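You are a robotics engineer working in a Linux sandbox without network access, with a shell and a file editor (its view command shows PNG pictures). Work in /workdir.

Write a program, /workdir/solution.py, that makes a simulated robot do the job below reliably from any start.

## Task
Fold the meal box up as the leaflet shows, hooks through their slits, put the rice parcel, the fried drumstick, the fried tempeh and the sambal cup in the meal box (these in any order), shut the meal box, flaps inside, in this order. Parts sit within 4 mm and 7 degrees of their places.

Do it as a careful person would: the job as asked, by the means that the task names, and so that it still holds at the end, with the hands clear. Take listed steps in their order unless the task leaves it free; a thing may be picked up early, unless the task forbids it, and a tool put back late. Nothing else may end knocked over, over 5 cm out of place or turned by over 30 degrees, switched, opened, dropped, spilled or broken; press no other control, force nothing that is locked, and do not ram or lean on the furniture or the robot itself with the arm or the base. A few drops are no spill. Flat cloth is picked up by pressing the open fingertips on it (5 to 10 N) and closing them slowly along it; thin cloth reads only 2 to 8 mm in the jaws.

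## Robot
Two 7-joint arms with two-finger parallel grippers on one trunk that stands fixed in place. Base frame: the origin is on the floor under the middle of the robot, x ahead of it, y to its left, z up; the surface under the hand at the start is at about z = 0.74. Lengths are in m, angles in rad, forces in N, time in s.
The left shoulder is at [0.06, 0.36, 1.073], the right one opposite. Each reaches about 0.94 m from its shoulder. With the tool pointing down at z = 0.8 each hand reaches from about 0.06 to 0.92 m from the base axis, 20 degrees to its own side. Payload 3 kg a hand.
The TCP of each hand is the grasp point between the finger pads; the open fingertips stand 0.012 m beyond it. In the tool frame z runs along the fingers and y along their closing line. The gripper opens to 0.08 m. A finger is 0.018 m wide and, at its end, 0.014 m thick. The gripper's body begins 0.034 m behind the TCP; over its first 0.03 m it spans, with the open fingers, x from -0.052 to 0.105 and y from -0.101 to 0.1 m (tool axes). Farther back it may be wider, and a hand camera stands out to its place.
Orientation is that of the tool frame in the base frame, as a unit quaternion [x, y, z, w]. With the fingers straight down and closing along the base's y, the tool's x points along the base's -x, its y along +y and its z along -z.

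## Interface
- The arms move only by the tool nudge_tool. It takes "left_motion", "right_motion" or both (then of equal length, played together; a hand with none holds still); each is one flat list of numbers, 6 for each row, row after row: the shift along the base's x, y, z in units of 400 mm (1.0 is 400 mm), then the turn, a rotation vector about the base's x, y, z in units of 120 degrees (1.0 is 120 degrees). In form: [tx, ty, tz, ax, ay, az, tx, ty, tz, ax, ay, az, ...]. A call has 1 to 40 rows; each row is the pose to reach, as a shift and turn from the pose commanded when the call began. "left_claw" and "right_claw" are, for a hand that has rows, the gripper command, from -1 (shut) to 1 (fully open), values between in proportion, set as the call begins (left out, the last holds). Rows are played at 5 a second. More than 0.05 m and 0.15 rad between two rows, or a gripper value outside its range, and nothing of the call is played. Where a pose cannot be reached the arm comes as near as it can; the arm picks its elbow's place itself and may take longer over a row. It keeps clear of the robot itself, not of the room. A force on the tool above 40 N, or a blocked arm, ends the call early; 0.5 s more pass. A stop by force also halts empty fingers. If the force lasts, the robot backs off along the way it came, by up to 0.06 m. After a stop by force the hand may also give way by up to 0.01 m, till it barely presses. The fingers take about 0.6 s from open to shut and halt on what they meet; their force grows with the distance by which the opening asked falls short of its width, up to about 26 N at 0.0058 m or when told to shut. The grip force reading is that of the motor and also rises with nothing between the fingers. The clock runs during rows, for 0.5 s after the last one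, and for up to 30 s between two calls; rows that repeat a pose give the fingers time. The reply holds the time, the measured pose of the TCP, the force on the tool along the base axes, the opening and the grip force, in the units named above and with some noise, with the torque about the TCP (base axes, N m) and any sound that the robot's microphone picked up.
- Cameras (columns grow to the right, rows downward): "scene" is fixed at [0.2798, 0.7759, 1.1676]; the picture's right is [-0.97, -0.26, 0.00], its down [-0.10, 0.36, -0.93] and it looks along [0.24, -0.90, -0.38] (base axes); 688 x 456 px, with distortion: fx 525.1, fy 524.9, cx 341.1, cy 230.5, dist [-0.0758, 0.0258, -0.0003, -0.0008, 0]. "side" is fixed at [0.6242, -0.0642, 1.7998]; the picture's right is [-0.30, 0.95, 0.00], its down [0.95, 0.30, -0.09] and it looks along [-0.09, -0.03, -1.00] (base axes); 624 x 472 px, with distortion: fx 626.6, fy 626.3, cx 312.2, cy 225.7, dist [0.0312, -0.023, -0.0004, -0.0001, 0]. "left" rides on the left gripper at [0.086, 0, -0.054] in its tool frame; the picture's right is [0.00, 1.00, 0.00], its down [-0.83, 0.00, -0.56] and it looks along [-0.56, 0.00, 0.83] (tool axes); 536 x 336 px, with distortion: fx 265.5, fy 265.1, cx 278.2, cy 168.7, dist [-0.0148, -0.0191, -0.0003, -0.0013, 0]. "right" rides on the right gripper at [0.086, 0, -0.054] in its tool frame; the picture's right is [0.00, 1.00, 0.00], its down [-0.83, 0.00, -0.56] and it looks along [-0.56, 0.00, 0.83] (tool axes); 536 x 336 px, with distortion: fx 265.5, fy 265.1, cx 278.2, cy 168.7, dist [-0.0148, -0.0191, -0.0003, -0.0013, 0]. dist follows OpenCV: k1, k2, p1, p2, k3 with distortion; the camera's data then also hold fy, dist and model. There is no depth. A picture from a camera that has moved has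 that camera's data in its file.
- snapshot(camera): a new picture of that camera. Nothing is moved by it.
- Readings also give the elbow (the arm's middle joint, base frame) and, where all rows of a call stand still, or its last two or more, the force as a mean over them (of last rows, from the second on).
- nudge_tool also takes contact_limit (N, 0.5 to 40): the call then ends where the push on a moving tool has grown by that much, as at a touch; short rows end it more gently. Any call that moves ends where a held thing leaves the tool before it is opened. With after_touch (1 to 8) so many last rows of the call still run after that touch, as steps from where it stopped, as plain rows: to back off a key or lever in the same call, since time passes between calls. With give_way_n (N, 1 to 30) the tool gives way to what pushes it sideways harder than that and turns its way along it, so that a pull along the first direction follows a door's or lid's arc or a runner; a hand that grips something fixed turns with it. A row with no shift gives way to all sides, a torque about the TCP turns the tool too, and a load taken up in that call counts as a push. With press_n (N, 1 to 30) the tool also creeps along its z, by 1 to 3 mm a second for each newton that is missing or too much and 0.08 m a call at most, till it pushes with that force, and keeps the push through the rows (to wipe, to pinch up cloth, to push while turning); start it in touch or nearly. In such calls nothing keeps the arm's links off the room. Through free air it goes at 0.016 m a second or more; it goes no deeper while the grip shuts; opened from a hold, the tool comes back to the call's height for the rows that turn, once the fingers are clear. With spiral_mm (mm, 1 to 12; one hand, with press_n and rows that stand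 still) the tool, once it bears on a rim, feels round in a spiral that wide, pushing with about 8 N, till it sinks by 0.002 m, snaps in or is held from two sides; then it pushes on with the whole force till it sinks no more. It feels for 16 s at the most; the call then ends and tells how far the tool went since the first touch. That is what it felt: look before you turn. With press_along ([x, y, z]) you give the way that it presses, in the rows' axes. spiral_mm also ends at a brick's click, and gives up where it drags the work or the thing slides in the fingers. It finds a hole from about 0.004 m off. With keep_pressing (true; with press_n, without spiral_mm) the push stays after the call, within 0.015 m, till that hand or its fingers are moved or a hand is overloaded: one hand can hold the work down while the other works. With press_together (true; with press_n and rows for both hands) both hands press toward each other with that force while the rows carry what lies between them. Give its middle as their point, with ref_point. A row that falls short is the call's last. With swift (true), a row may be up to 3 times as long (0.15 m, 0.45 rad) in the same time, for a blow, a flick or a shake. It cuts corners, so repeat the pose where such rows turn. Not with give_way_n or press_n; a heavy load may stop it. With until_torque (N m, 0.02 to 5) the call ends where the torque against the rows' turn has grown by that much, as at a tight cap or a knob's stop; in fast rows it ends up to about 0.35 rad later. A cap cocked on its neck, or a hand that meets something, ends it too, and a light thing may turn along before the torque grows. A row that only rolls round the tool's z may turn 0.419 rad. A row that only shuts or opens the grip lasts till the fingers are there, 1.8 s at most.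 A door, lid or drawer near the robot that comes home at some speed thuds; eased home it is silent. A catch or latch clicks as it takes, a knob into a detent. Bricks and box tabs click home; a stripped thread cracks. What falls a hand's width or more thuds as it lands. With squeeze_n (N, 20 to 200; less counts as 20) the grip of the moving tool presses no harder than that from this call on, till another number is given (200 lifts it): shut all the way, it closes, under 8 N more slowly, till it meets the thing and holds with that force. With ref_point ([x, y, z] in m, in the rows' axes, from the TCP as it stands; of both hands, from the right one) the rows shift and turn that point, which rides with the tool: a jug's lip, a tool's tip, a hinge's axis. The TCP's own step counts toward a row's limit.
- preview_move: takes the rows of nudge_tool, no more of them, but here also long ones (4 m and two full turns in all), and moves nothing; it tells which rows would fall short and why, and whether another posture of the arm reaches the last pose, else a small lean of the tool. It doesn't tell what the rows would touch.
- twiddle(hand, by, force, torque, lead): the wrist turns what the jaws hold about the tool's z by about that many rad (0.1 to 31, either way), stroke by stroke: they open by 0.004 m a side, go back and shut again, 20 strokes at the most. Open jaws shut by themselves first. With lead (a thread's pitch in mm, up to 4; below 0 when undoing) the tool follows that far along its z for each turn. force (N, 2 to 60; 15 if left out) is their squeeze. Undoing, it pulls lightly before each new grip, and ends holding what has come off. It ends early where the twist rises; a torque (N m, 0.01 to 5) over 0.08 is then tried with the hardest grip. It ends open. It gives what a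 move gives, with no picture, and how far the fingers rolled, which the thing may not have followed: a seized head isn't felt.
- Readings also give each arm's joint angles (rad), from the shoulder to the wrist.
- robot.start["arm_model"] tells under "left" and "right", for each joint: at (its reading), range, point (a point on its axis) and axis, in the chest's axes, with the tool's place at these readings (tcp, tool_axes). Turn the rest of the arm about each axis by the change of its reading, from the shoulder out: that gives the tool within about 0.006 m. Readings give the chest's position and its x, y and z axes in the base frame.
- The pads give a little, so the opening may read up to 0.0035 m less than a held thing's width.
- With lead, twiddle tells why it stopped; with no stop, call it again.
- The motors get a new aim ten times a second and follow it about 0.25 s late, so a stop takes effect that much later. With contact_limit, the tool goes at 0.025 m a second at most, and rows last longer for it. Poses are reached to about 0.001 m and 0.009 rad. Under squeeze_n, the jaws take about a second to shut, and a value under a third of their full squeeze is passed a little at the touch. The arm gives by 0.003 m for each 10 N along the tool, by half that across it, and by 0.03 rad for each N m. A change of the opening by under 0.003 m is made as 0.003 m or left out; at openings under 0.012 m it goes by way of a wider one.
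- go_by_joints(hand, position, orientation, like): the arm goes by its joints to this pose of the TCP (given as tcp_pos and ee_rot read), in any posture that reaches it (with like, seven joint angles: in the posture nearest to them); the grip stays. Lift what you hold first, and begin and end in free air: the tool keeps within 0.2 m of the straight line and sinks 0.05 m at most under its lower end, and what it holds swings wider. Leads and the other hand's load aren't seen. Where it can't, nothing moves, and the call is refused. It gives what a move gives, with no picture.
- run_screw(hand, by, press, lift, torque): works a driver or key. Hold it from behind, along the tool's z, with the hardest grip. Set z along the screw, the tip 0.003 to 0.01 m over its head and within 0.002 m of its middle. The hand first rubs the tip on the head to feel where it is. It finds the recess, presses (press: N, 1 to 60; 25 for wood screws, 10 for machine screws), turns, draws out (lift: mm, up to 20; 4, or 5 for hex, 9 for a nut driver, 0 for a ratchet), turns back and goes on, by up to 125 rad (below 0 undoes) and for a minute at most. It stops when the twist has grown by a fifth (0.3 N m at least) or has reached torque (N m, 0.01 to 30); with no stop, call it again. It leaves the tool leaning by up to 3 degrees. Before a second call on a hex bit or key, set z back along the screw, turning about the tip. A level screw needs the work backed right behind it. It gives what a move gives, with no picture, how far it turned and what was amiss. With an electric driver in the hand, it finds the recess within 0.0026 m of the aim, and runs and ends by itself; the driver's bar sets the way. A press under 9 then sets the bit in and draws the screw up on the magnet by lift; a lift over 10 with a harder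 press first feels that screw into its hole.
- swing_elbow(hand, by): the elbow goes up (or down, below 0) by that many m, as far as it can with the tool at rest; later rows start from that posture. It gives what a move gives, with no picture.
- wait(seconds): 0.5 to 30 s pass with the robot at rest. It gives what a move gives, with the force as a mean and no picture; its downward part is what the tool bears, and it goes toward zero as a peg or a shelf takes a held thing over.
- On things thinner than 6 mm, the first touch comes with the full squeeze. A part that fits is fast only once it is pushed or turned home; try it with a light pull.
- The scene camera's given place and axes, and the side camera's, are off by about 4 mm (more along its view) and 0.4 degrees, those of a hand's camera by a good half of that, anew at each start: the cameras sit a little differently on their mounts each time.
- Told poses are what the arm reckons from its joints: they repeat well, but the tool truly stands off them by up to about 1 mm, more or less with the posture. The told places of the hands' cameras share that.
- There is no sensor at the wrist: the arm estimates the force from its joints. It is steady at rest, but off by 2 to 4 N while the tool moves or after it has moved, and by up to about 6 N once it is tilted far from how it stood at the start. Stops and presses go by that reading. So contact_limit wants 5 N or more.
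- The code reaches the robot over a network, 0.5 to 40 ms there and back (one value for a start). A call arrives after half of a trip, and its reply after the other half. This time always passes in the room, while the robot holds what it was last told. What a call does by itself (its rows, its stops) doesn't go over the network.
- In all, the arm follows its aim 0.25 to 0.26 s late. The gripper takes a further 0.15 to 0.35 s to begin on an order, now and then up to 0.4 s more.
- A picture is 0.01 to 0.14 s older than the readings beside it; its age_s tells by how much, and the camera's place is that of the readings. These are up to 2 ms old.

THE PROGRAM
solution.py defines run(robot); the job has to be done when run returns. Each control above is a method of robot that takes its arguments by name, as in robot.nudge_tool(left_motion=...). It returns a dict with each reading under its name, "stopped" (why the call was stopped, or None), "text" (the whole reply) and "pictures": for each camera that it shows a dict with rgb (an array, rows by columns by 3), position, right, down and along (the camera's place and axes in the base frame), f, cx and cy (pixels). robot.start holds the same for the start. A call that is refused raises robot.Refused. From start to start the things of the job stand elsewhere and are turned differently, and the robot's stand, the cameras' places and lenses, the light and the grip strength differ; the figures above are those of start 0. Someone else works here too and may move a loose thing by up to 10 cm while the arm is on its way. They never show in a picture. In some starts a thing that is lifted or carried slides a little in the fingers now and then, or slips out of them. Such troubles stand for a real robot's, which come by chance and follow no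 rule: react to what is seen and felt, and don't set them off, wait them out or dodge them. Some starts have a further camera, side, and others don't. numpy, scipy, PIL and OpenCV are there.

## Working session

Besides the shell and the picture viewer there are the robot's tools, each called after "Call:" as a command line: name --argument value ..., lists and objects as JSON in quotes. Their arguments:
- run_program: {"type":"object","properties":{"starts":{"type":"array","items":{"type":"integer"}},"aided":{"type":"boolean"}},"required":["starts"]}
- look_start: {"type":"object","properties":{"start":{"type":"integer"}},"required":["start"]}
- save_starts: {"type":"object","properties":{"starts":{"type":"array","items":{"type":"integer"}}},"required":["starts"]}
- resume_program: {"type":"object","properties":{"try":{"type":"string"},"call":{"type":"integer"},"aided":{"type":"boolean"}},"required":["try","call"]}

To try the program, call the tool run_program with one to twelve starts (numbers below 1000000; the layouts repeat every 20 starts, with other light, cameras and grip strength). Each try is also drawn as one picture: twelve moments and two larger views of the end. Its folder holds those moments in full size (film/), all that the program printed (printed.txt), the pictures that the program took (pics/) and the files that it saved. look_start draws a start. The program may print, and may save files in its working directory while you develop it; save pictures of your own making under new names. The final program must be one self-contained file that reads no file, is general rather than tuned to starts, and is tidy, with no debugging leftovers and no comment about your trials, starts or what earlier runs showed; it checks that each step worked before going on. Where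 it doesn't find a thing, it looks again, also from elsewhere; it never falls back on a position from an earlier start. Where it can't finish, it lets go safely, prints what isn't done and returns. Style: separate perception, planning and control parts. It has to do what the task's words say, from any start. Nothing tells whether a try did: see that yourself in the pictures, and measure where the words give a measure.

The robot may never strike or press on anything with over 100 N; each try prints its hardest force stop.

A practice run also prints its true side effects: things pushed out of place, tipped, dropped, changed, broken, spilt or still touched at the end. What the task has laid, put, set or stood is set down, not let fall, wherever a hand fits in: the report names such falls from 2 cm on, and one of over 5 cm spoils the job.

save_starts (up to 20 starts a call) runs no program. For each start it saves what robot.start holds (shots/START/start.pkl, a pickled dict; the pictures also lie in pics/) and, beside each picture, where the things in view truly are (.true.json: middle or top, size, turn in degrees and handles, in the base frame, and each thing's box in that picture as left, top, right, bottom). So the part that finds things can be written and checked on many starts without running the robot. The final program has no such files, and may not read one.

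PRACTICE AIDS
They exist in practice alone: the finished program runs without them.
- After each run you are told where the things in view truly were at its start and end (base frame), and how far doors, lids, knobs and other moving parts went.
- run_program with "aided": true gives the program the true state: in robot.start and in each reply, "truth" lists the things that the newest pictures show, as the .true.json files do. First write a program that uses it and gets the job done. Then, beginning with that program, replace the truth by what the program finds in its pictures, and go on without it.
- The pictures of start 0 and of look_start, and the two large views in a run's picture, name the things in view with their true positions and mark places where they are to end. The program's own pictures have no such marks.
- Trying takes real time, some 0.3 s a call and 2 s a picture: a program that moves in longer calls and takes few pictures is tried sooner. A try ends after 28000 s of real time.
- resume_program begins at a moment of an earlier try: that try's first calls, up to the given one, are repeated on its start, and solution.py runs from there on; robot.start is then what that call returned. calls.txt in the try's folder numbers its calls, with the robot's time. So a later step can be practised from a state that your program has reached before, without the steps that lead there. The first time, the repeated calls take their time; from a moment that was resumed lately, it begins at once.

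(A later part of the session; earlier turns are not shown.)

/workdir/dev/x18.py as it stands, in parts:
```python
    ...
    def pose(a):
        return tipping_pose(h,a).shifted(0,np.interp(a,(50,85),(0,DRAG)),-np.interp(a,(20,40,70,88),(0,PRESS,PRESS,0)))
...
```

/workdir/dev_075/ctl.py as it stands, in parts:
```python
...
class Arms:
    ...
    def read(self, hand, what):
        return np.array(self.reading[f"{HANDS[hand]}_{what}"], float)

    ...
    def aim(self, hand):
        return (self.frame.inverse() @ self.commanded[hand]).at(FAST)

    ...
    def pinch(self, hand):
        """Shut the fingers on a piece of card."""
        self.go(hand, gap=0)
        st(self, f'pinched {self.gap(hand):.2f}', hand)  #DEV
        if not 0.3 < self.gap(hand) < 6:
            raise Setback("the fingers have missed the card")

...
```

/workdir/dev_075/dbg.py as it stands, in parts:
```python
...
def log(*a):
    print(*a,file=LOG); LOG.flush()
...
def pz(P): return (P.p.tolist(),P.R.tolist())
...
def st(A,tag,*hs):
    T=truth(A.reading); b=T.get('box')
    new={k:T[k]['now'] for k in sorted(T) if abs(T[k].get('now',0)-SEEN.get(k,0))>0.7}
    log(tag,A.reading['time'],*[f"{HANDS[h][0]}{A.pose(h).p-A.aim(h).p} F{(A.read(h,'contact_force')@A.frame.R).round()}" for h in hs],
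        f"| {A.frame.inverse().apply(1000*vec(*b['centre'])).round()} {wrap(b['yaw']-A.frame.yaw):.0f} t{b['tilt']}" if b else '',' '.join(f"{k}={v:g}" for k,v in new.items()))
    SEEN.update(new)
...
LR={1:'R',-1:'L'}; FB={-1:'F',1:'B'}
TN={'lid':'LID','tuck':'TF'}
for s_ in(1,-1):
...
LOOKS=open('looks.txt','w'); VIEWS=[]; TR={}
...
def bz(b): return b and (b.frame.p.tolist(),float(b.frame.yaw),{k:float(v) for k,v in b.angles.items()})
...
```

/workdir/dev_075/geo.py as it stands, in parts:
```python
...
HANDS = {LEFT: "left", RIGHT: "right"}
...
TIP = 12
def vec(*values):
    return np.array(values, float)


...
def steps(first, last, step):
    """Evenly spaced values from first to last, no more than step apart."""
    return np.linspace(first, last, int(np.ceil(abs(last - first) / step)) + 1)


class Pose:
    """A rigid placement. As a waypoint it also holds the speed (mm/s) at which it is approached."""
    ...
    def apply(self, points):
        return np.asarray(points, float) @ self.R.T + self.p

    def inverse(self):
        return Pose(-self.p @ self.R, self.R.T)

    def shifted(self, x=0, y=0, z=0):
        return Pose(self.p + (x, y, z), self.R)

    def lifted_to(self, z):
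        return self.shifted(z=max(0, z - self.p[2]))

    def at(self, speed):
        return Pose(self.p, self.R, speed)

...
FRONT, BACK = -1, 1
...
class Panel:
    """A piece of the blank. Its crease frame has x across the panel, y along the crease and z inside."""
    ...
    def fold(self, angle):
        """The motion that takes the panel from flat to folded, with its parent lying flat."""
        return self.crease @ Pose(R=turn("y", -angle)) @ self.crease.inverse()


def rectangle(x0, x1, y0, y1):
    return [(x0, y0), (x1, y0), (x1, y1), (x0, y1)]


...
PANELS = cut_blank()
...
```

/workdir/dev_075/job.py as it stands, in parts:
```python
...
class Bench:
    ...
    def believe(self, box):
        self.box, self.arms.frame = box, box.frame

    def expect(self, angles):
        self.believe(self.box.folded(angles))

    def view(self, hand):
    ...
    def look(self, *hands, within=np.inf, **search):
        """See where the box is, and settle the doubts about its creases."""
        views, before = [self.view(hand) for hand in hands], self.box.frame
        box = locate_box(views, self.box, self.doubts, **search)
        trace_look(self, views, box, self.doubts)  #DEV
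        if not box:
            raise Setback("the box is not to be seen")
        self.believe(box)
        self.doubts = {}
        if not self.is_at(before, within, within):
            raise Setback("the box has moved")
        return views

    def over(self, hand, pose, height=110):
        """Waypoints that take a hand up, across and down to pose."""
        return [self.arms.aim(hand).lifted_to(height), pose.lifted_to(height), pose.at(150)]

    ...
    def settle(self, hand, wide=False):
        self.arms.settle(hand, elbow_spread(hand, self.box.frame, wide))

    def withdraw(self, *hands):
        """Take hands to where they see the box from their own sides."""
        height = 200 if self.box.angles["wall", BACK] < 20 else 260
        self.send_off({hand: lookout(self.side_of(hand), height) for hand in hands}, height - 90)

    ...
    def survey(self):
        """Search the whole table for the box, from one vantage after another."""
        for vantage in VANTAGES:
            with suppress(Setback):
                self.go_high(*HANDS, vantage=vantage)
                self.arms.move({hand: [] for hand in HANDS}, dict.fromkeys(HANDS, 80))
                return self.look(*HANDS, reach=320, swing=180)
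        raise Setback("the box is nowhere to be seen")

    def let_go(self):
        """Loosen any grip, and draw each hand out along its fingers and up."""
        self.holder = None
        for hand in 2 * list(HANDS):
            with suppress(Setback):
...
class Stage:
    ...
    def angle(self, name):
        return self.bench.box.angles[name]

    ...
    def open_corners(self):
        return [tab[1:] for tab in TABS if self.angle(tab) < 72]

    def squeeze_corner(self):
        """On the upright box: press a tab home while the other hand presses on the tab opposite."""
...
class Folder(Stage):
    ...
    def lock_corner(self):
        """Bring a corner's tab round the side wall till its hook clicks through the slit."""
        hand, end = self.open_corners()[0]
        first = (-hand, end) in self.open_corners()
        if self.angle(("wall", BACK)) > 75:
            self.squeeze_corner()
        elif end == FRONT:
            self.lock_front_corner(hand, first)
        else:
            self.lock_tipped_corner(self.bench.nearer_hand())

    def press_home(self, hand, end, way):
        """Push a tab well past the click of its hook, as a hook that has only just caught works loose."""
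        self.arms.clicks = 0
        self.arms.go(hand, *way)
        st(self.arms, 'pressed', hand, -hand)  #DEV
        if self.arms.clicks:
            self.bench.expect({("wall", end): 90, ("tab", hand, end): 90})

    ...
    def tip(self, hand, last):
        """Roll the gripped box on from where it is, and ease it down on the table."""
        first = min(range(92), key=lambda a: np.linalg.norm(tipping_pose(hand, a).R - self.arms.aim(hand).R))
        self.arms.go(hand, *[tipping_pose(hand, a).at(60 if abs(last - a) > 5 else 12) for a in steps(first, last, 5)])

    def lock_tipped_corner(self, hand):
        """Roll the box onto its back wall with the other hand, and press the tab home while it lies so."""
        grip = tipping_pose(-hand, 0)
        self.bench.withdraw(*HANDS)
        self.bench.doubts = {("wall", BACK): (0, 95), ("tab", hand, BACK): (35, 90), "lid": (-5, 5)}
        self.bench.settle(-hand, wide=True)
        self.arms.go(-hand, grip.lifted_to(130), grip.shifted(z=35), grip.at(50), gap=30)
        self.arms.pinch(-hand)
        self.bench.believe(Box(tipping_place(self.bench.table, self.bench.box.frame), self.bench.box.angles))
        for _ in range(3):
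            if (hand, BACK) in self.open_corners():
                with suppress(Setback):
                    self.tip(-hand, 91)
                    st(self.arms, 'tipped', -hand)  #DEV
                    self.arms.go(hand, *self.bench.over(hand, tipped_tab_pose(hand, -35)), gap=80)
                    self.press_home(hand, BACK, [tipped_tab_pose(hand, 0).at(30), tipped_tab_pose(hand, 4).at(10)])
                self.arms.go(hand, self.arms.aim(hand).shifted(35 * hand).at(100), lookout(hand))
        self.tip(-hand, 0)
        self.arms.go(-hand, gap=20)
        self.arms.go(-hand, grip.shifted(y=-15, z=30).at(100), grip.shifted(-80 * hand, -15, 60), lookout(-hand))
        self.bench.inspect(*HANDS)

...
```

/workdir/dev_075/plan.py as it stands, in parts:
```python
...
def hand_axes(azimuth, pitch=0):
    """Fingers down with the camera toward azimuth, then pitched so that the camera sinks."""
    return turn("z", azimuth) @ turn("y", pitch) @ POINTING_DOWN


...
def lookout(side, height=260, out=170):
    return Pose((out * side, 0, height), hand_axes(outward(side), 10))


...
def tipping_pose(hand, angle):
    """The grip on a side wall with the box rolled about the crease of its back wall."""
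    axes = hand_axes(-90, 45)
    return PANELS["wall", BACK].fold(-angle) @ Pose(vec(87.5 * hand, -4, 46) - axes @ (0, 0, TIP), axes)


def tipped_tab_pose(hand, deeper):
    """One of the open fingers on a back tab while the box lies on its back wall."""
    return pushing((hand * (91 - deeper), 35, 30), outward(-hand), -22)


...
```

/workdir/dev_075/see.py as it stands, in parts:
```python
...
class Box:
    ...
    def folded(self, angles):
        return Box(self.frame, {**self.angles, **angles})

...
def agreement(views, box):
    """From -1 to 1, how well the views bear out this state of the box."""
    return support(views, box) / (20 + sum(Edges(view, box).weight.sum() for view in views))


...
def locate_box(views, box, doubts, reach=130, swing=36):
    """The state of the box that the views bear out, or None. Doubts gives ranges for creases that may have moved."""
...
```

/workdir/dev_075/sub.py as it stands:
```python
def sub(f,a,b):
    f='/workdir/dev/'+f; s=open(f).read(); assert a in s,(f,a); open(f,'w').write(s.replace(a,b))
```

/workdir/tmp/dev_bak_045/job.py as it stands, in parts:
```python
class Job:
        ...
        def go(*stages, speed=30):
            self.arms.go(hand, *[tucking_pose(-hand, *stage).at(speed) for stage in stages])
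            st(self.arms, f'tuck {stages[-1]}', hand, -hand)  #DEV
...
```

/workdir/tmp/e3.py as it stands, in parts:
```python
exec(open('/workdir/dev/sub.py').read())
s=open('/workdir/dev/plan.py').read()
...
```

```bash
cd /workdir; cp -r dev dev_076; grep -n "parent\|panel_poses\|\"floor\"" dev/*.py | grep -v "^dev/x" ; sed -n 1,60p dev/plan.py; sed -n 128,200p dev/plan.py
```

```text
dev/clear.py:19:    for n,T in panel_poses(angles).items():
dev/geo.py:98:    def __init__(self, parent, hinge, outward, outline, slits=()):
dev/geo.py:99:        self.parent = parent
dev/geo.py:106:        """The motion that takes the panel from flat to folded, with its parent lying flat."""
dev/geo.py:119:    panels = {"floor": Panel(None, (0, 0), 0, rectangle(-88, 88, -58, 58))}
dev/geo.py:121:        panels["wall", end] = Panel("floor", (0, 58 * end), 90 * end, rectangle(-90.3, 90.3, 58 * end, 116 * end))
dev/geo.py:127:        panels["side", side] = Panel("floor", (88 * side, 0), outward,
dev/geo.py:141:def panel_poses(angles):
dev/geo.py:143:    poses = {"floor": Pose()}
dev/geo.py:145:        if panel.parent:
dev/geo.py:146:            poses[name] = poses[panel.parent] @ panel.fold(angles.get(name, 0))
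dev/plan.py:160:    """Finger poses for folding a panel whose parent lies flat, at one place along its crease."""
dev/see.py:140:        poses = [self.frame @ pose for pose in panel_poses(self.angles).values()]
# ======================================================================================
# Planning. With the lid toward the robot, the side x > 0 of the box is the left hand's,
# so a hand's number (+1 or -1) also names its side.
# ======================================================================================

FINGER_HALF_WIDTH = 9
POINTING_DOWN = np.diag([1.0, -1.0, -1.0])
VANTAGES = (350, 310), (370, 190), (480, 400)
EASY_POSTURE = vec(0, -0.5, 0.1, 2.4, 0, 1.2, 0)

# For each food, in the order of packing: how far along it the fingers grip, about where they set it down,
# and in which directions they then push it, as they cannot let go of it next to a wall.
GRIPS = {RICE: -4, TEMPEH: 0, DRUMSTICK: -20, CUP: 0, TOPPLED_CUP: -8, UPTURNED_CUP: 0}
SPOTS = {RICE: (29, 4), TEMPEH: (-21, 4), DRUMSTICK: (-35, -23), CUP: (10, -33)}
SHOVES = (RICE, 0), (RICE, 90), (TEMPEH, 0), (TEMPEH, 90), (DRUMSTICK, 180)

# Stages for tucking_pose that take the folded flap in over the front wall, for each opening of the fingers.
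# These have to open step by step, or the lid would wedge between them as it comes level.
LOWERING = {56: ((70, -49.5, 66.5), (75, -52.5, 63)), 60: ((75.5, -52.5, 63), (80, -54.2, 61.5)),
            64: ((80.5, -56, 61.5), (84, -59, 61)), 73: ((84, -68, 61),)}


def hand_axes(azimuth, pitch=0):
    """Fingers down with the camera toward azimuth, then pitched so that the camera sinks."""
    return turn("z", azimuth) @ turn("y", pitch) @ POINTING_DOWN


def outward(hand):
    return 90 - 90 * hand


def from_shoulder(hand, point):
    return point[:2] - vec(60, 360 * hand)


def bearing(hand, point):
    return heading(from_shoulder(hand, point))


def wrist_turn(hand, pose):
    """Roughly how far the last joint is from the middle of its range, for a pose in the base frame."""
    _, _, z, w = Rotation.from_matrix(pose.R @ POINTING_DOWN).as_quat()
    return wrap(2 * heading((w, z)) - 180 + 45 * hand - bearing(hand, pose.p))


def strain(hand, pose):
    """How near a pose in the base frame takes the arm to its limits, which lie at 1."""
    reach = np.linalg.norm(from_shoulder(hand, pose.p))
    return max(abs(wrist_turn(hand, pose)) / 155, reach / 790, -hand * pose.p[1] / 250)


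def elbow_spread(hand, frame, wide=False):
    """The posture that keeps an arm's wrist out of the other's way, for a box at frame.

    Wide suits an arm that holds the blank while the other works nearer to the robot.
    """
    own_side = np.clip(hand * frame.p[1] / 150, 0, 1.1)
    return 0.9 + 0.9 * own_side if wide else 0.3 + 0.5 * own_side


def holding_pose(hand, y):
    """The open fingers pressed on the floor of the blank."""
    return Pose((55 * hand, y, TIP - 7), hand_axes(outward(hand), 4))


def plan_slide(table, box, goal):
    """A hand, where it is to press on the blank, and the places through which it can so take it toward goal."""
    frame = box.frame
    swing, path = wrap(goal.yaw - frame.yaw), [frame]
    if abs(swing) > 16:
        for by in steps(0, swing, 8)[:-1]:
            path.append(roomiest(table, RIM[::6, 1:3], frame.yaw + by, (0.8 * path[-1].p + 0.2 * goal.p)[:2]))
    path = (path + [goal])[:15]

    def merit(choice):
        hand, press = choice
        strains = []
        for pose in (place @ press for place in path):
            x, camera_x = pose.p[0], pose.apply((107, 0, 0))[0]
            if strain(hand, pose) > 1 or x < table.edge + 60 or camera_x > max(table.edge + 350, x + 50):
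                break
            strains.append(strain(hand, pose))
        return len(strains) - max(strains, default=0)

    # Pressed on a side wall the blank follows a turn well; pressed on its floor, it does little more than shift.
    choices = [(hand, Pose((102 * side, 0, TIP - 3), hand_axes(azimuth)))
               for hand in HANDS for side in HANDS for azimuth in (0, 180) if box.angles["side", side] < 8]
    best = max(choices or [(hand, holding_pose(hand, 56)) for hand in HANDS], key=merit)
    return *best, path[:int(np.ceil(merit(best)))]


class Crease:
    """Finger poses for folding a panel whose parent lies flat, at one place along its crease."""

    def __init__(self, name, place, lean=0, camera=-1):
        panel = PANELS[name]
        self.frame, self.length, self.lean, self.camera = panel.crease, panel.length, lean, camera
        self.along = place * np.sum(panel.crease.R[:, 1])

    def edge(self, out, up, lean=None):
        """The leading edge so far out from the crease and so far above the table."""
        lean = self.lean if lean is None else lean
        return self.frame @ pushing((out, self.along, up - CARD / 2), 180, lean, self.camera)

    def on_face(self, radius, angle, rise=0, lean=None):
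        """The leading edge on the outer face of the panel folded to angle."""
        half = CARD / 2
        return self.edge(radius * cos(angle) + half * sin(angle),
                         radius * sin(angle) - half * cos(angle) + half + rise, lean)

    def sweep(self, last):
        """The way of a finger that gets under a loosened panel and raises it to the last angle."""
        low = 4 + 2 * FINGER_HALF_WIDTH * sin(max(-self.lean, 0))
        arc = [self.edge(self.length * cos(a) + 1, max(self.length * sin(a) - 11, low)) for a in steps(14, last, 11)]
        return [pose.at(100) for pose in [self.edge(self.length + 5, low)] + arc]


def wing_crease(table, frame, side):
    """A wing's crease, at a place that is well beyond the table's edge."""
    return Crease(("wing", side), np.clip(frame.apply((125 * side, 0, 0))[0] - table.edge + 28, 160, 195), 15)


def corner_pose(side, angle, slack, deeper=0):
    """One open finger behind the front wall and the other on its tab, folded to angle."""
    gap, radius, height = 60, 27, 34
    along, normal = vec(side * cos(angle), sin(angle)), vec(side * sin(angle), -cos(angle))
    on_tab = vec(side * 90.3, -58) + radius * along + (CARD / 2 - deeper) * normal
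    wall_y = -58 - CARD / 2 - slack
    on_wall = vec(on_tab[0] - side * np.sqrt(gap ** 2 - (on_tab[1] - wall_y) ** 2), wall_y)
    return pushing((*(on_tab + on_wall) / 2, height), heading(on_tab - on_wall) + 90 * side, -10, 1)


def tipping_pose(hand, angle):
```

```bash
cd /workdir; python3 - <<'E'
exec(open('dev/sub.py').read())
sub('geo.py','''    panels = {"floor": Panel(None, (0, 0), 0, rectangle(-88, 88, -58, 58))}
    for end in (FRONT, BACK):
        panels["wall", end] = Panel("floor", (0, 58 * end)''','''    # Both the floor and the back wall are reckoned from the table, as the box may rest on either of them.
    panels = {"floor": Panel(None, (0, 58), -90, rectangle(-88, 88, -58, 58))}
    for end, parent in (FRONT, "floor"), (BACK, None):
        panels["wall", end] = Panel(parent, (0, 58 * end)''')
sub('geo.py','''    poses = {"floor": Pose()}
    for name, panel in PANELS.items():
        if panel.parent:
            poses[name] = poses[panel.parent] @ panel.fold(angles.get(name, 0))
''','''    poses = {}
    for name, panel in PANELS.items():
        poses[name] = poses.get(panel.parent, Pose()) @ panel.fold(angles.get(name, 0))
''')
sub('plan.py','''def tipping_pose(hand, angle):
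    """The grip on a side wall with the box rolled about the crease of its back wall."""
    axes = hand_axes(-90, 45)
    return PANELS["wall", BACK].fold(-angle) @ Pose(vec(87.5 * hand, -4, 46) - axes @ (0, 0, TIP), axes)
''','''def tipping_pose(hand, angle, clear=0):
    """The grip on a side wall, or so far clear of it, with the box rolled about the crease of its back wall."""
    axes = hand_axes(-90, 45)
    return PANELS["floor"].fold(angle) @ Pose(vec(87.5 * hand, -4, 46 + clear) - axes @ (0, 0, TIP), axes)
''')
sub('job.py','''        self.believe(box)
        self.doubts = {}
''','''        self.believe(box if box.angles["floor"] > 3 else box.folded({"floor": 0}))
        self.doubts = {}
''')
sub('job.py','''        if self.angle(("wall", BACK)) > 75:
            self.squeeze_corner()
        elif end == FRONT:
''','''        if self.angle(("wall", BACK)) > 75:
            self.squeeze_corner()
        elif end == FRONT and not self.angle("floor"):
''')
sub('job.py','''        self.arms.go(hand, *[tipping_pose(hand, a).at(60 if abs(last - a) > 5 else 12) for a in steps(first, last, 5)])
''','''        way = [tipping_pose(hand, a).at(60 if abs(last - a) > 5 else 12) for a in steps(first, last, 5)]
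        self.arms.go(hand, *way, carrying=True)

    def lies_square(self, hand):
        """Whether the box has followed the other hand all the way, as a hook that misses its slit gets bent."""
        views, doubts = [self.bench.view(hand)], {"floor": (60, 95)}
        seen = locate_box(views, self.bench.box.folded({"floor": 90, ("wall", BACK): 0}), doubts, reach=40, swing=9)
        log('SQUARE', seen and (round(seen.angles['floor'], 1), round(agreement(views, seen), 2), self.arms.frame.inverse().apply(seen.frame.p)), TR.get('box', {}).get('tilt'), TR.get('BW', {}).get('now'))  #DEV
        print(repr(dict(views=VIEWS[-1:], prior=bz(self.bench.box), box=bz(seen), scans=doubts, mounts={h: pz(m) for h, m in self.bench.mounts.items()})), file=LOOKS)  #DEV
        propped = np.linalg.norm(self.arms.pose(-hand).p - self.arms.aim(-hand).p) > 5
        return seen and seen.angles["floor"] > 88 and not propped
''')
sub('job.py','''        grip = tipping_pose(-hand, 0)
        self.bench.withdraw(*HANDS)
        self.bench.doubts = {("wall", BACK): (0, 95), ("tab", hand, BACK): (35, 90), "lid": (-5, 5)}
        self.bench.settle(-hand, wide=True)
        self.arms.go(-hand, grip.lifted_to(130), grip.shifted(z=35), grip.at(50), gap=30)
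''','''        grip, rolled = tipping_pose(-hand, 0), self.angle("floor")
        near = tipping_pose(-hand, rolled, 35)
        self.bench.withdraw(*HANDS)
        self.bench.doubts = {"floor": (0, 95), ("wall", BACK): (0, 95), ("tab", hand, BACK): (35, 90), "lid": (-5, 5)}
        self.bench.settle(-hand, wide=True)
        self.arms.go(-hand, near.lifted_to(130 + rolled), near, tipping_pose(-hand, rolled).at(50), gap=30)
''')
sub('job.py','''        for _ in range(3):
            if (hand, BACK) in self.open_corners():
                with suppress(Setback):
                    self.tip(-hand, 91)
                    st(self.arms, 'tipped', -hand)  #DEV
                    self.arms.go(hand, *self.bench.over(hand, tipped_tab_pose(hand, -35)), gap=80)
                    self.press_home(hand, BACK, [tipped_tab_pose(hand, 0).at(30), tipped_tab_pose(hand, 4).at(10)])
                self.arms.go(hand, self.arms.aim(hand).shifted(35 * hand).at(100), lookout(hand))
        self.tip(-hand, 0)
''','''        with suppress(Setback):
            self.tip(-hand, 91)
            st(self.arms, 'tipped', -hand)  #DEV
            if self.lies_square(hand) and not test_fault(self, hand):  #DEVSWAP if self.lies_square(hand):
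                self.arms.go(hand, *self.bench.over(hand, tipped_tab_pose(hand, -35)), gap=80)
                self.press_home(hand, BACK, [tipped_tab_pose(hand, 0).at(30), tipped_tab_pose(hand, 4).at(10)])
        self.arms.go(hand, self.arms.aim(hand).shifted(35 * hand).at(100), lookout(hand))
        self.arms.pinch(-hand)
        self.tip(-hand, 0)
''')
sub('dbg.py',"TN={'lid':'LID','tuck':'TF'}","TN={'lid':'LID','tuck':'TF','floor':'ROLL'}")
E
cat dev/fin.py; sed -n '/def trace_task/,$p' dev/dbg.py
```

```text
#!/usr/bin/env python3
"""fin.py : the final solution.py, without any #DEV line; reports long lines and unused or undefined names"""
import re,ast,symtable,builtins,sys
parts=[''.join(l for l in open('/workdir/dev/'+f) if '#DEV' not in l).strip('\n')+'\n' for f in 'geo.py see.py plan.py ctl.py job.py'.split()]
src='\n\n'.join(parts); tree=ast.parse(src)
open((sys.argv+['/workdir/solution.py'])[1],'w').write(src)
for i,l in enumerate(src.split('\n'),1):
    if len(l)>120 or l!=l.rstrip(): print('LONG',i,l.strip()[:70])
top=symtable.symtable(src,'solution.py','exec'); known={s.get_name() for s in top.get_symbols() if s.is_assigned() or s.is_imported() or s.is_namespace()}
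def walk(t):
    for s in t.get_symbols():
        if s.is_global() and s.is_referenced() and s.get_name() not in known|set(dir(builtins)): print('UNDEFINED',s.get_name(),'in',t.get_name())
    for c in t.get_children(): walk(c)
walk(top)
for n in ast.walk(tree):
    if isinstance(n,ast.FunctionDef):
        known.add(n.name)
        loads={x.id for x in ast.walk(n) if isinstance(x,ast.Name) and isinstance(x.ctx,ast.Load)}
        for v in {x.id for x in ast.walk(n) if isinstance(x,ast.Name)}|{a.arg for a in n.args.args}:
            if v not in loads and v not in('_','self'): print('unused local',v,'in',n.name)
attrs={x.attr for x in ast.walk(tree) if isinstance(x,ast.Attribute) and isinstance(x.ctx,ast.Load)}|{x.id for x in ast.walk(tree) if isinstance(x,ast.Name) and isinstance(x.ctx,ast.Load)}
print('unused',[k for k in known|{x.attr for x in ast.walk(tree) if isinstance(x,ast.Attribute)} if k not in attrs and k!='run' and k[:2]!='__'],len(src.split('\n')),'lines')
def trace_task(task,B,attempt):
    A=B.arms; F,P=stages(); log(f"== {ALL.index(task)} {task.aim} {'RETRY '*(attempt>{1:9,13:3}.get(ALL.index(task),0))}{A.reading['time']}")
    print(repr(dict(n=ALL.index(task),t=A.reading['time'],cmd={h:pz(p) for h,p in A.commanded.items()},box=bz(B.box),mounts={h:pz(m) for h,m in B.mounts.items()},holder=B.holder,off={h:o.tolist() for h,o in A.offsets.items()},
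        edge=B.table and int(B.table.edge),place=F.place and pz(F.place),rise={h:float(r) for h,r in F.rise.items()},packed={f.name:pz(p) for f,p in P.packed.items()})),file=TASKS); TASKS.flush()
RESUME=[]; LAST=99
def trace_start(B,tasks):
    ALL.extend(tasks)
    if not RESUME: return tasks[:LAST]
    R=min(RESUME,key=lambda r:abs(r['t']+.5-B.arms.reading['time'])); F,P=stages(); mk=lambda t:Pose(t[0],np.array(t[1])); b=R['box']
    B.arms.commanded={h:mk(t) for h,t in R['cmd'].items()}; B.believe(Box(flat_pose(*b[0],b[1]),b[2])); B.mounts.update({h:mk(m) for h,m in R['mounts'].items()}); B.holder=R['holder']
    B.arms.offsets.update({h:vec(*o) for h,o in R.get('off',{}).items()})
    B.table=Table.__new__(Table); B.table.edge=R['edge']; B.table.room=np.full((400,800),99.); F.place=mk(R['place']); F.rise=R['rise']
    P.packed.update({f:mk(R['packed'][f.name]) for f in SPOTS if f.name in R['packed']})
    return tasks[R['n']:LAST]
def trace_end(B):
    st(B.arms,'end'); B.arms.wait(5); st(B.arms,'end+30')
    for c in('scene','side'):
        with suppress(B.robot.Refused): TR.update(truth(B.robot.snapshot(camera=c)))
    log('END',B.arms.reading['time'],' '.join(f"{n}={TR[n]['now']:g}" for n in TN.values() if n in TR))
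```

```bash
cd /workdir; python3 - <<'E'
exec(open('dev/sub.py').read())
sub('job.py','''            if self.lies_square(hand) and not test_fault(self, hand):  #DEVSWAP if self.lies_square(hand):
''','''            if self.lies_square(hand):
''')
sub('job.py','''        propped = np''','''        if test_fault(self, hand, 'refuse', 'drop'): return False  #DEV
        propped = np''')
sub('job.py','''        self.arms.pinch(-hand)
        self.tip(-hand, 0)
''','''        test_fault(self, hand, 'drop2')  #DEV
        self.arms.pinch(-hand)
        self.tip(-hand, 0)
        self.bench.expect({"floor": 0})
''')
open('dev/dbg.py','a').write('''
FAULTS=[]
def test_fault(S,hand,*kinds):
    if not FAULTS or FAULTS[0] not in kinds or (FAULTS[0]=='drop2' and S.angle(('wall',BACK))<75): return False
    f=FAULTS.pop(0); log('FAULT',f)
    if f!='refuse':
        S.arms.go(-hand,gap=20); S.arms.go(-hand,tipping_pose(-hand,91,22).at(50)); st(S.arms,'dropped')
    return True
''')
E
python3 dev/mk.py; python3 dev/fake.py 10 | tail -3; python3 dev/mk.py 074_start279@13.2 LAST=16 "FAULTS=['refuse','drop','drop2']"
```

```text
The meal box is folded, filled and shut.
calls 337 pics 122 time 772.3
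resume /workdir/runs/074_start279 252 462.7 s wait
```

Call:
resume_program --try "074_start279" --call 252 --aided true

```text
start 279: the program ran to its end; ended at 735 s after 169 calls; force stops 0; side effects: none; picture: runs/083_start279/film.png
truly, at the start (base frame, m): meal box middle [0.587, 0.01, 0.741], turned -104.0 degrees; rice parcel middle [0.615, -0.447, 0.76], turned -138.0 degrees; meal box inside top [0.587, 0.01, 0.741], turned -104.0 degrees; fried drumstick middle [0.546, 0.283, 0.759], turned 61.0 degrees; fried tempeh middle [0.63, 0.246, 0.753], turned 47.0 degrees; sambal cup middle [0.547, -0.381, 0.757], turned -134.0 degrees; yellow tray middle [0.575, 0.281, 0.746], turned 53.0 degrees; meal box front left hook middle [0.546, 0.16, 0.741], turned to 0.0 degrees (shut 90.0, open 0.0); meal box left wall middle [0.615, 0.124, 0.741], turned to 0.0 degrees (shut 90.0, open 0.0); meal box front left corner tab middle [0.53, 0.136, 0.741], turned to 0.0 degrees (shut 90.0, open 0.0); meal box back left hook middle [0.694, 0.123, 0.741], turned to 0.0 degrees (shut 90.0, open 0.0); meal box front right hook middle [0.48, -0.103, 0.741], turned to 0.0 degrees (shut 90.0, open 0.0); meal box back left corner tab middle [0.696, 0.095, 0.741], turned to 0.0 degrees (shut 90.0, open 0.0); meal box front right corner tab middle [0.478, -0.075, 0.741], turned to 0.0 degrees (shut 90.0, open 0.0); meal box right wall middle [0.559, -0.104, 0.741], turned to 0.0 degrees (shut 90.0, open 0.0); meal box back right hook middle [0.628, -0.14, 0.741], turned to 0.0 degrees (shut 90.0, open 0.0)
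truly, at the end (base frame, m): meal box middle [0.508, -0.021, 0.741], turned 90.0 degrees; rice parcel middle [0.615, -0.447, 0.76], turned -138.0 degrees; meal box inside top [0.508, -0.021, 0.741], turned 90.0 degrees; fried drumstick middle [0.546, 0.283, 0.759], turned 61.0 degrees; fried tempeh middle [0.63, 0.246, 0.753], turned 47.0 degrees; sambal cup middle [0.547, -0.381, 0.757], turned -134.0 degrees; meal box right lid wing middle [0.456, 0.073, 0.855], turned to 33.6 degrees (shut 90.0, open 0.0); meal box left lid wing middle [0.457, -0.115, 0.855], turned to 33.6 degrees (shut 90.0, open 0.0); meal box tuck flap middle [0.452, -0.021, 0.926], turned to -0.0 degrees (shut 90.0, open 0.0); meal box lid middle [0.451, -0.021, 0.856], turned to 0.1 degrees (shut 90.0, open 0.0); meal box right wall middle [0.508, 0.068, 0.77], turned to 89.6 degrees (shut 90.0, open 0.0); meal box left wall middle [0.509, -0.109, 0.77], turned to 89.6 degrees (shut 90.0, open 0.0); meal box front right corner tab middle [0.548, 0.069, 0.768], turned to 90.1 degrees (shut 90.0, open 0.0); meal box back right corner tab middle [0.469, 0.069, 0.768], turned to 89.8 degrees (shut 90.0, open 0.0); meal box back left corner tab middle [0.469, -0.111, 0.768], turned to 89.8 degrees (shut 90.0, open 0.0); meal box front left corner tab middle [0.548, -0.111, 0.768], turned to 90.1 degrees (shut 90.0, open 0.0)
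truly, parts that move: meal box front left hook turns from 90 (shut) to 0 (open) degrees: 0 at the start, -0.2 to 172 on the way, 90.4 at the end; meal box left wall turns from 90 (shut) to 0 (open) degrees: 0 at the start, 0 to 166.9 on the way, 89.6 at the end; meal box front left corner tab turns from 90 (shut) to 0 (open) degrees: 0 at the start, -0.2 to 90.6 on the way, 90.1 at the end; meal box back left hook turns from 90 (shut) to 0 (open) degrees: 0 at the start, -0.2 to 172 on the way, 90.6 at the end; meal box front right hook turns from 90 (shut) to 0 (open) degrees: 0 at the start, -0.2 to 172 on the way, 90.1 at the end; meal box back left corner tab turns from 90 (shut) to 0 (open) degrees: 0 at the start, -0.2 to 122.3 on the way, 89.8 at the end; meal box front right corner tab turns from 90 (shut) to 0 (open) degrees: 0 at the start, -0.2 to 90.6 on the way, 90.1 at the end; meal box right wall turns from 90 (shut) to 0 (open) degrees: 0 at the start, 0 to 167.8 on the way, 89.6 at the end
Setback in trying to hook in the four corners: the fingers have missed the card
Setback in trying to hook in the four corners: the fingers have missed the card
The meal box is folded, filled and shut.
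```

```bash
cd /workdir; cut -c1-190 runs/083*/log.txt | head -70
```

```text
== 13 hook in the four corners 463.7
pinched 1.20 477.3 l[ 0.5 -0.5 -0.7] F[2. 2. 4.] | [ 0. -1.  1.] 0 t0 BRH=90 BRT=60.7 FLH=90.5 FLT=90.5 FRH=90.2 FRT=90.5 FW=90.4 LW=90 RW=90.2
tipped 483.1 l[-0.2  0.2  0.7] F[ 4. -3.  4.] | [-1. 59. 59.] 0 t91 BW=90.5 RWG=33.7
SQUARE (np.float64(89.9), np.float64(0.57), array([-0.2,  1.7,  0. ])) 91 90.5
FAULT refuse
pinched 1.20 486.4 l[-0.5  0.4  0.7] F[ 4. -2.  5.] | [-1. 60. 59.] 0 t91 
LOOK3 506.9 lr [507.4 -14.5] 93.5 a0.78 err[-0.4  1.6] -0.0 LID=2/-0 BW=39/40 FRT=86/90 BLT=60/61 FLT=86/90
== 13 hook in the four corners 506.9
pinched 1.20 517.3 l[ 0.1 -0.1 -0.8] F[2. 2. 4.] | [ 0. -2.  1.] -1 t0 BW=40.4
tipped 523.0 l[-0.3 -0.3  0.2] F[ 2. -2.  2.] | [-1. 59. 60.] -1 t91 BW=89.7
SQUARE (np.float64(90.1), np.float64(0.59), array([-0.5,  1.8,  0. ])) 91 89.8
FAULT drop
dropped 526.6 | [-1. 15. 40.] -1 t42 BW=42.3 LID=-1
pinched 0.00 529.0 l[ 0.  -0.2 -0.4] F[ 2. -3.  1.] | [-1. 15. 40.] -1 t42 
SETBACK the fingers have missed the card
LOOK6 543.3 lr [508.8 -15.8] 93.1 a0.66 err[ -0.6 -14.8] 0.0 LID=-2/-1 BW=2/42 BLT=60/61
LOOK8 558.5 lr [508.  -16.4] 93.0 a0.68 err[ -1.1 -14. ] -0.1 LID=2/-1 BW=-1/42 FRT=87/90 BLT=53/61 FLT=89/90
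== 13 hook in the four corners 558.5
pinched 1.20 580.7 l[ 0.   0.6 -0.2] F[ 1. -0.  2.] | [ 0. 14. 40.] 0 t42 
tipped 584.6 l[-0.6 -0.1  0.3] F[ 2. -1.  2.] | [-0. 60. 60.] -1 t91 BW=90.5
SQUARE (np.float64(90.3), np.float64(0.67), array([-0.8,  1.1,  0. ])) 91 90.4
   !! heard: click
pressed 589.9 r[-1.5  0.   0.1] F[-5. -1.  2.] l[ 1.2 -0.2  0.3] F[ 5. -1.  2.] | [ 1. 59. 60.] -1 t91 BLH=90.6 BLT=90.6 RW=91.4
FAULT drop2
dropped 595.1 | [-0. 60. 59.] -2 t90 
pinched 0.00 596.2 l[ 0.5 -0.3  0.5] F[ 2. -2.  1.] | [-0. 60. 59.] -2 t90 
SETBACK the fingers have missed the card
LOOK11 612.7 lr [505.7 -19.3] 91.4 a0.62 err[ -0.8 -56.7] -0.2 LID=0/-0 TF=3/-0 BW=1/90 BLT=81/90
LOOK13 628.1 lr [506.2 -19.3] 91.3 a0.73 err[ -0.9 -57.2] -0.3 LID=1/-0 TF=3/-0 BW=-1/90 FRT=90/90 BLT=82/90 FLT=90/90
== 13 hook in the four corners 628.1
pinched 1.20 651.4 l[ 0.5 -0.3  0.2] F[ 3. -1.  2.] | [-0. 59. 59.] -1 t91 
tipped 652.8 l[-0.8 -0.1  2. ] F[ 3. -2.  5.] | [-1. 62. 61.] -1 t93 LID=-0.2
SQUARE (np.float64(91.4), np.float64(0.61), array([-1.8,  2.4,  0. ])) 93 90.5
pressed 658.1 r[-2.7 -0.8  0. ] F[-8. -1.  2.] l[0.1 0.1 1.8] F[ 7. -1.  8.] | [-0. 61. 61.] -1 t93 
pinched 1.20 661.1 l[-0.7 -0.1  2. ] F[ 4. -1.  6.] | [-1. 62. 61.] -1 t93 
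LOOK16 684.7 lr [506.8 -19.5] 90.8 a0.68 err[-0.5  1.2] -0.3 LID=-0/0 BW=90/90 FRT=85/90 BLT=85/90 FLT=85/90
== 13 hook in the four corners RETRY 684.7
LOOK18 691.2 lr [507.1 -19.5] 90.8 a0.69 err[-0.5  0.9] -0.3 FRT=86/90 BLT=87/90 FLT=86/90
squeeze 0 698.1 l[-0.4  0.7 -0.2] F[ 3. -1.  2.] r[-0.4  0.1  0.2] F[ 1. -0.  3.] | [-1. -1.  1.] 0 t0 BRT=87.7
   !! heard: click
squeeze 4 699.0 l[ 2.8 -0.8  0.1] F[ 9. -1.  2.] r[-3.1 -0.6  0.3] F[-6.  1.  3.] | [ 0. -3.  1.] -1 t0 BRT=90.7
off 700.3 | [-1. -2.  1.] 0 t0 
LOOK20 703.2 lr [508.5 -20.5] 90.6 a0.68 err[-0.5  0.5] -0.1 BRT=87/91 FRT=86/90 BLT=88/91 FLT=86/90
== 14 square the left wall 703.2
pinched 2.10 709.3 l[-0.6 -0.  -0.1] F[ 2. -1.  2.] | [-1. -1.  1.] -1 t0 BRT=89.8 LWG=33.6 RW=89.5
LOOK22 715.9 lr [507.7 -21.9] 90.0 a0.65 err[-0.9  0.3] 0.0 BRT=87/90 FRT=86/90 BLT=87/91 FLT=86/90
squared RW=89.6 LW=90.0 FRT=90.1 FLT=90.1 BRT=89.8 BLT=90.6 715.9 | [ 1. -0.  1.] -0 t0 
== 15 square the right wall 715.9
pinched 2.10 721.8 r[-0.1  0.6 -0.2] F[-1. -1.  1.] | [ 1. -0.  1.] -0 t0 BLT=89.8
LOOK24 728.5 lr [507.7 -21.5] 90.1 a0.68 err[-0.5  0.3] 0.1 BRT=88/90 FRT=86/90 BLT=88/90 FLT=86/90
squared RW=89.6 LW=89.6 FRT=90.1 FLT=90.1 BRT=89.8 BLT=89.8 728.5 | [ 1. -0.  1.] -0 t0 
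end 728.5 | [ 1. -0.  1.] -0 t0 
end+30 734.6 | [ 1. -0.  1.] -0 t0 
END 734.6 LID=0.1 TF=-0 RW=89.6 RWG=33.6 BW=90.5 BRT=89.8 BRH=89.9 FRT=90.1 FRH=90.1 LW=89.6 LWG=33.6 FW=90 BLT=89.8 BLH=90.6 FLT=90.1 FLH=90.4
```

```bash
cd /workdir
sed -n '/^def food_grip/,/^def lid_point/p' dev/plan.py; sed -n '/^def best_rated/,$p' dev/see.py
```

```text
def food_grip(food):
    """The hand in the food's frame, with the fingertips high enough to clear a tray's rim."""
    return Pose((0, GRIPS[food], 11 + TIP), hand_axes(-90))


def crowding(grip, box):
    """How many points of the box's edges the open hand would meet in coming down to a grip."""
    points = grip.inverse().apply(box.place(RIM[:, 0].astype(int), np.insert(RIM[:, 1:3], 2, 0, axis=1)))
    return sum(np.sum(np.all(points < part.max(axis=0), axis=1) & np.all((points > part.min(axis=0))[:, :2], axis=1))
               for part in map(np.array, hand_blocks(80, whole=True)))


def plan_grip(hand, food, pose, box):
    """Of the ways to grip a food at pose, one clear of the box and easy on the wrist; skewed if out of its range."""
    grips = [pose @ flat_pose(0, 0, 0, yaw) @ food_grip(food) for yaw in range(0, 360, food.period)]
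    grip = min(grips, key=lambda each: abs(wrist_turn(hand, each) - 30 * hand) + 20 * crowding(each, box))
    wrist = wrist_turn(hand, grip)
    return Pose(grip.p, turn("z", np.clip(wrist, -155, 155) - wrist) @ grip.R)


def righting_pose(hand, grip, pitch):
    """In the base frame: the hand at a grip, with its camera raised by pitch and its wrist away from the box."""
    return Pose(grip.p + (0, 0, 5), hand_axes(bearing(hand, grip.p) - 100 * hand, -pitch))


def footprint(food, pose):
    return [cv2.convexHull(np.float32(pose.apply(part)[:, :2]))[:, 0] for part in food.parts]


class Packing:
    """The room that the walls, the hooks and the other foods leave for one food in the box."""

    def __init__(self, food, packed):
        free = np.zeros((200, 200), np.uint8)
        free[43:158, 13:188] = 1
        hooks = [rectangle(79 * side, 88 * side, 13 * end, 19 * end) for side in HANDS for end in ENDS]
        others = [part for other, pose in packed.items() if other is not food for part in footprint(other, pose)]
        for outline in hooks + others:
            cv2.fillConvexPoly(free, np.round(vec(*outline) + 100).astype(np.int32), 0)
        self.food, self.room = food, ndimage.distance_transform_edt(free) - ndimage.distance_transform_edt(1 - free)

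    def gaps(self, points):
        return read_at(self.room, points[:, :2] + 100)

    def spot(self, held):
        """The hand's pose for setting down the food, held at this pose in the tool frame."""
        jaw, usual = self.food.width / 2 + 2.5, vec(*SPOTS[self.food], 0)
        low = np.vstack([held.apply(np.insert(part, 2, 0, axis=1)) for part in footprint(self.food, Pose())]
                        + [block((-9, 0, 9), (-jaw - 15, -jaw, jaw, jaw + 15), (0,))])
        inside = np.vstack([low, block((-10.5, 10.5), (-jaw - 26, jaw + 26), (0,))])
        body = block((-20,), (-100, 100), (0,)) + block((-52.5,), (-16, 16), (0,))

        def hand_at(x, y, swing):
            return Pose((x, y, 14 + TIP), hand_axes(swing - 90))

        def merit(choice):
            pose = hand_at(*choice)
            jam = max(np.max(np.abs(pose.apply(inside)[:, :2]) - (86, 56)), pose.apply(body)[:, 1].max() - 57, 0)
            return min(self.gaps(pose.apply(low)).min(), 5) - 10 * jam - np.abs(choice - usual) @ (0.05, 0.05, 0.02)

        best = max((vec(x, y, swing) for x in range(-40, 41, 4) for y in range(-40, 5, 4)
                    for swing in range(-24, 25, 8)), key=merit)
        return hand_at(*max((best + step - (3, 3, 3) for step in np.ndindex(7, 7, 7)), key=merit))

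    def shove(self, pose, azimuth):
        """Where the shut fingers come down, meet the food and stop in pushing it as far as there is room; or None."""
        way = vec(cos(azimuth), sin(azimuth))
        outline = np.vstack(footprint(self.food, pose))
        middle = pose.apply(self.food.parts[0].mean(axis=0))[:2]
        # Only the middle half of its breadth needs a free way; the rest may brush past its neighbours.
        core = (outline + middle + np.outer((outline - middle) @ way, way)) / 2
        distance = next(d for d in range(200) if self.gaps(core + (d + 1) * way).min() < min(d - 4, 4))
        touch = middle + way * (np.min((outline - middle) @ way) - np.abs(way) @ (12, FINGER_HALF_WIDTH))
        poses = [Pose((*np.clip(touch + d * way, (-59, -44), (59, 4)), 15 + TIP), hand_axes(-90))
                 for d in (-6, 0, distance)]
        fingers = poses[0].apply(block((-9, 9), (-14, 14), (0,)))
        fits = self.gaps(fingers).min() > -1 and (touch - poses[0].p[:2]) @ way > 0
        centred = np.linalg.norm(poses[1].p[:2] - touch) < self.food.length / 4.5
        return poses if fits and centred and distance > 4 else None


def lid_point(angle, x, along, inward):
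def best_rated(ratings):
    return max(ratings, key=ratings.get, default=None)


def find_fallen_cup(view, pose):
    """For a cup that was found at pose: its shape and pose if it is clearly on its side or its lid, else None."""
    ratings = {None: FoodFinder(view, CUP).merit(pose) + 0.02}
    for shape in TOPPLED_CUP, UPTURNED_CUP:
        finder = FoodFinder(view, shape)
        for yaw in range(0, shape.period, 45):
            fitted = finder.refine(pose @ flat_pose(0, 0, 0, yaw))
            ratings[shape, fitted] = finder.merit(fitted)
    return best_rated(ratings)


def cells_near(point, reach):
    return np.hypot(MAP_X[:, None] - point[0], MAP_Y - point[1]) < reach
```

```bash
cd /workdir; python3 dev/fin.py; sed -n '/def lock_corner/,/def square_wall/p' solution.py | sed -n '1,12p;36,90p'; python3 dev/fake.py 10 | tail -2; cp solution.py sol_084.py; cp -r dev dev_084
```

```text
unused [] 1866 lines
    def lock_corner(self):
        """Bring a corner's tab round the side wall till its hook clicks through the slit."""
        hand, end = self.open_corners()[0]
        first = (-hand, end) in self.open_corners()
        if self.angle(("wall", BACK)) > 75:
            self.squeeze_corner()
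        elif end == FRONT and not self.angle("floor"):
            self.lock_front_corner(hand, first)
        else:
            self.lock_tipped_corner(self.bench.nearer_hand())

    def press_home(self, hand, end, way):
    def tip(self, hand, last):
        """Roll the gripped box on from where it is, and ease it down on the table."""
        first = min(range(92), key=lambda a: np.linalg.norm(tipping_pose(hand, a).R - self.arms.aim(hand).R))
        way = [tipping_pose(hand, a).at(60 if abs(last - a) > 5 else 12) for a in steps(first, last, 5)]
        self.arms.go(hand, *way, carrying=True)

    def lies_square(self, hand):
        """Whether the box has followed the other hand all the way, as a hook that misses its slit gets bent."""
        views, doubts = [self.bench.view(hand)], {"floor": (60, 95)}
        seen = locate_box(views, self.bench.box.folded({"floor": 90, ("wall", BACK): 0}), doubts, reach=40, swing=9)
        propped = np.linalg.norm(self.arms.pose(-hand).p - self.arms.aim(-hand).p) > 5
        return seen and seen.angles["floor"] > 88 and not propped

    def lock_tipped_corner(self, hand):
        """Roll the box onto its back wall with the other hand, and press the tab home while it lies so."""
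        grip, rolled = tipping_pose(-hand, 0), self.angle("floor")
        near = tipping_pose(-hand, rolled, 35)
        self.bench.withdraw(*HANDS)
        self.bench.doubts = {"floor": (0, 95), ("wall", BACK): (0, 95), ("tab", hand, BACK): (35, 90), "lid": (-5, 5)}
        self.bench.settle(-hand, wide=True)
        self.arms.go(-hand, near.lifted_to(130 + rolled), near, tipping_pose(-hand, rolled).at(50), gap=30)
        self.arms.pinch(-hand)
        self.bench.believe(Box(tipping_place(self.bench.table, self.bench.box.frame), self.bench.box.angles))
        with suppress(Setback):
            self.tip(-hand, 91)
            if self.lies_square(hand):
                self.arms.go(hand, *self.bench.over(hand, tipped_tab_pose(hand, -35)), gap=80)
                self.press_home(hand, BACK, [tipped_tab_pose(hand, 0).at(30), tipped_tab_pose(hand, 4).at(10)])
        self.arms.go(hand, self.arms.aim(hand).shifted(35 * hand).at(100), lookout(hand))
        self.arms.pinch(-hand)
        self.tip(-hand, 0)
        self.bench.expect({"floor": 0})
        self.arms.go(-hand, gap=20)
        self.arms.go(-hand, grip.shifted(y=-15, z=30).at(100), grip.shifted(-80 * hand, -15, 60), lookout(-hand))
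        self.bench.inspect(*HANDS)

    def square_wall(self, hand):
Traceback (most recent call last):
  File "/workdir/dev/fake.py", line 30, in <module>
    f.s['text']='time: 0\nheard: click'; solution.run(f); print('calls',f.n,'pics',f.pics,'time',f.s['time'])
                                         ~~~~~~~~~~~~^^^
  File "/workdir/solution.py", line 1859, in run
    while tasks and tasks[0].achieve(bench):
                    ~~~~~~~~~~~~~~~~^^^^^^^
  File "/workdir/solution.py", line 1219, in achieve
    self.act()
    ~~~~~~~~^^
  File "/workdir/solution.py", line 1580, in pack
    hand, grip = self.approach(food)
                 ~~~~~~~~~~~~~^^^^^^
  File "/workdir/solution.py", line 1608, in approach
    pose = self.search(food)
  File "/workdir/solution.py", line 1601, in search
    ratings |= FoodFinder(view, food).find(around_box & cells_near((60, 360 * view.hand), 800))
               ~~~~~~~~~~~~~~~~~~~~~~~~~~~^^^^^^^^^^^^^^^^^^^^^^^^^^^^^^^^^^^^^^^^^^^^^^^^^^^^^
  File "/workdir/dev/fake.py", line 29, in <lambda>
    FF=S.FoodFinder; FF.find=lambda s,allowed,_f=FF.find: (_f(s,allowed),{S.true_food(s.food):1} if allowed.sum()>9000 else {})[1]; S.Packer.holds=lambda *a:True; S.Arms.pinch=lambda s,h:s.go(h,gap=0)
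                                                                          ^^^^^^^^^^^
AttributeError: module 'solution' has no attribute 'true_food'
```

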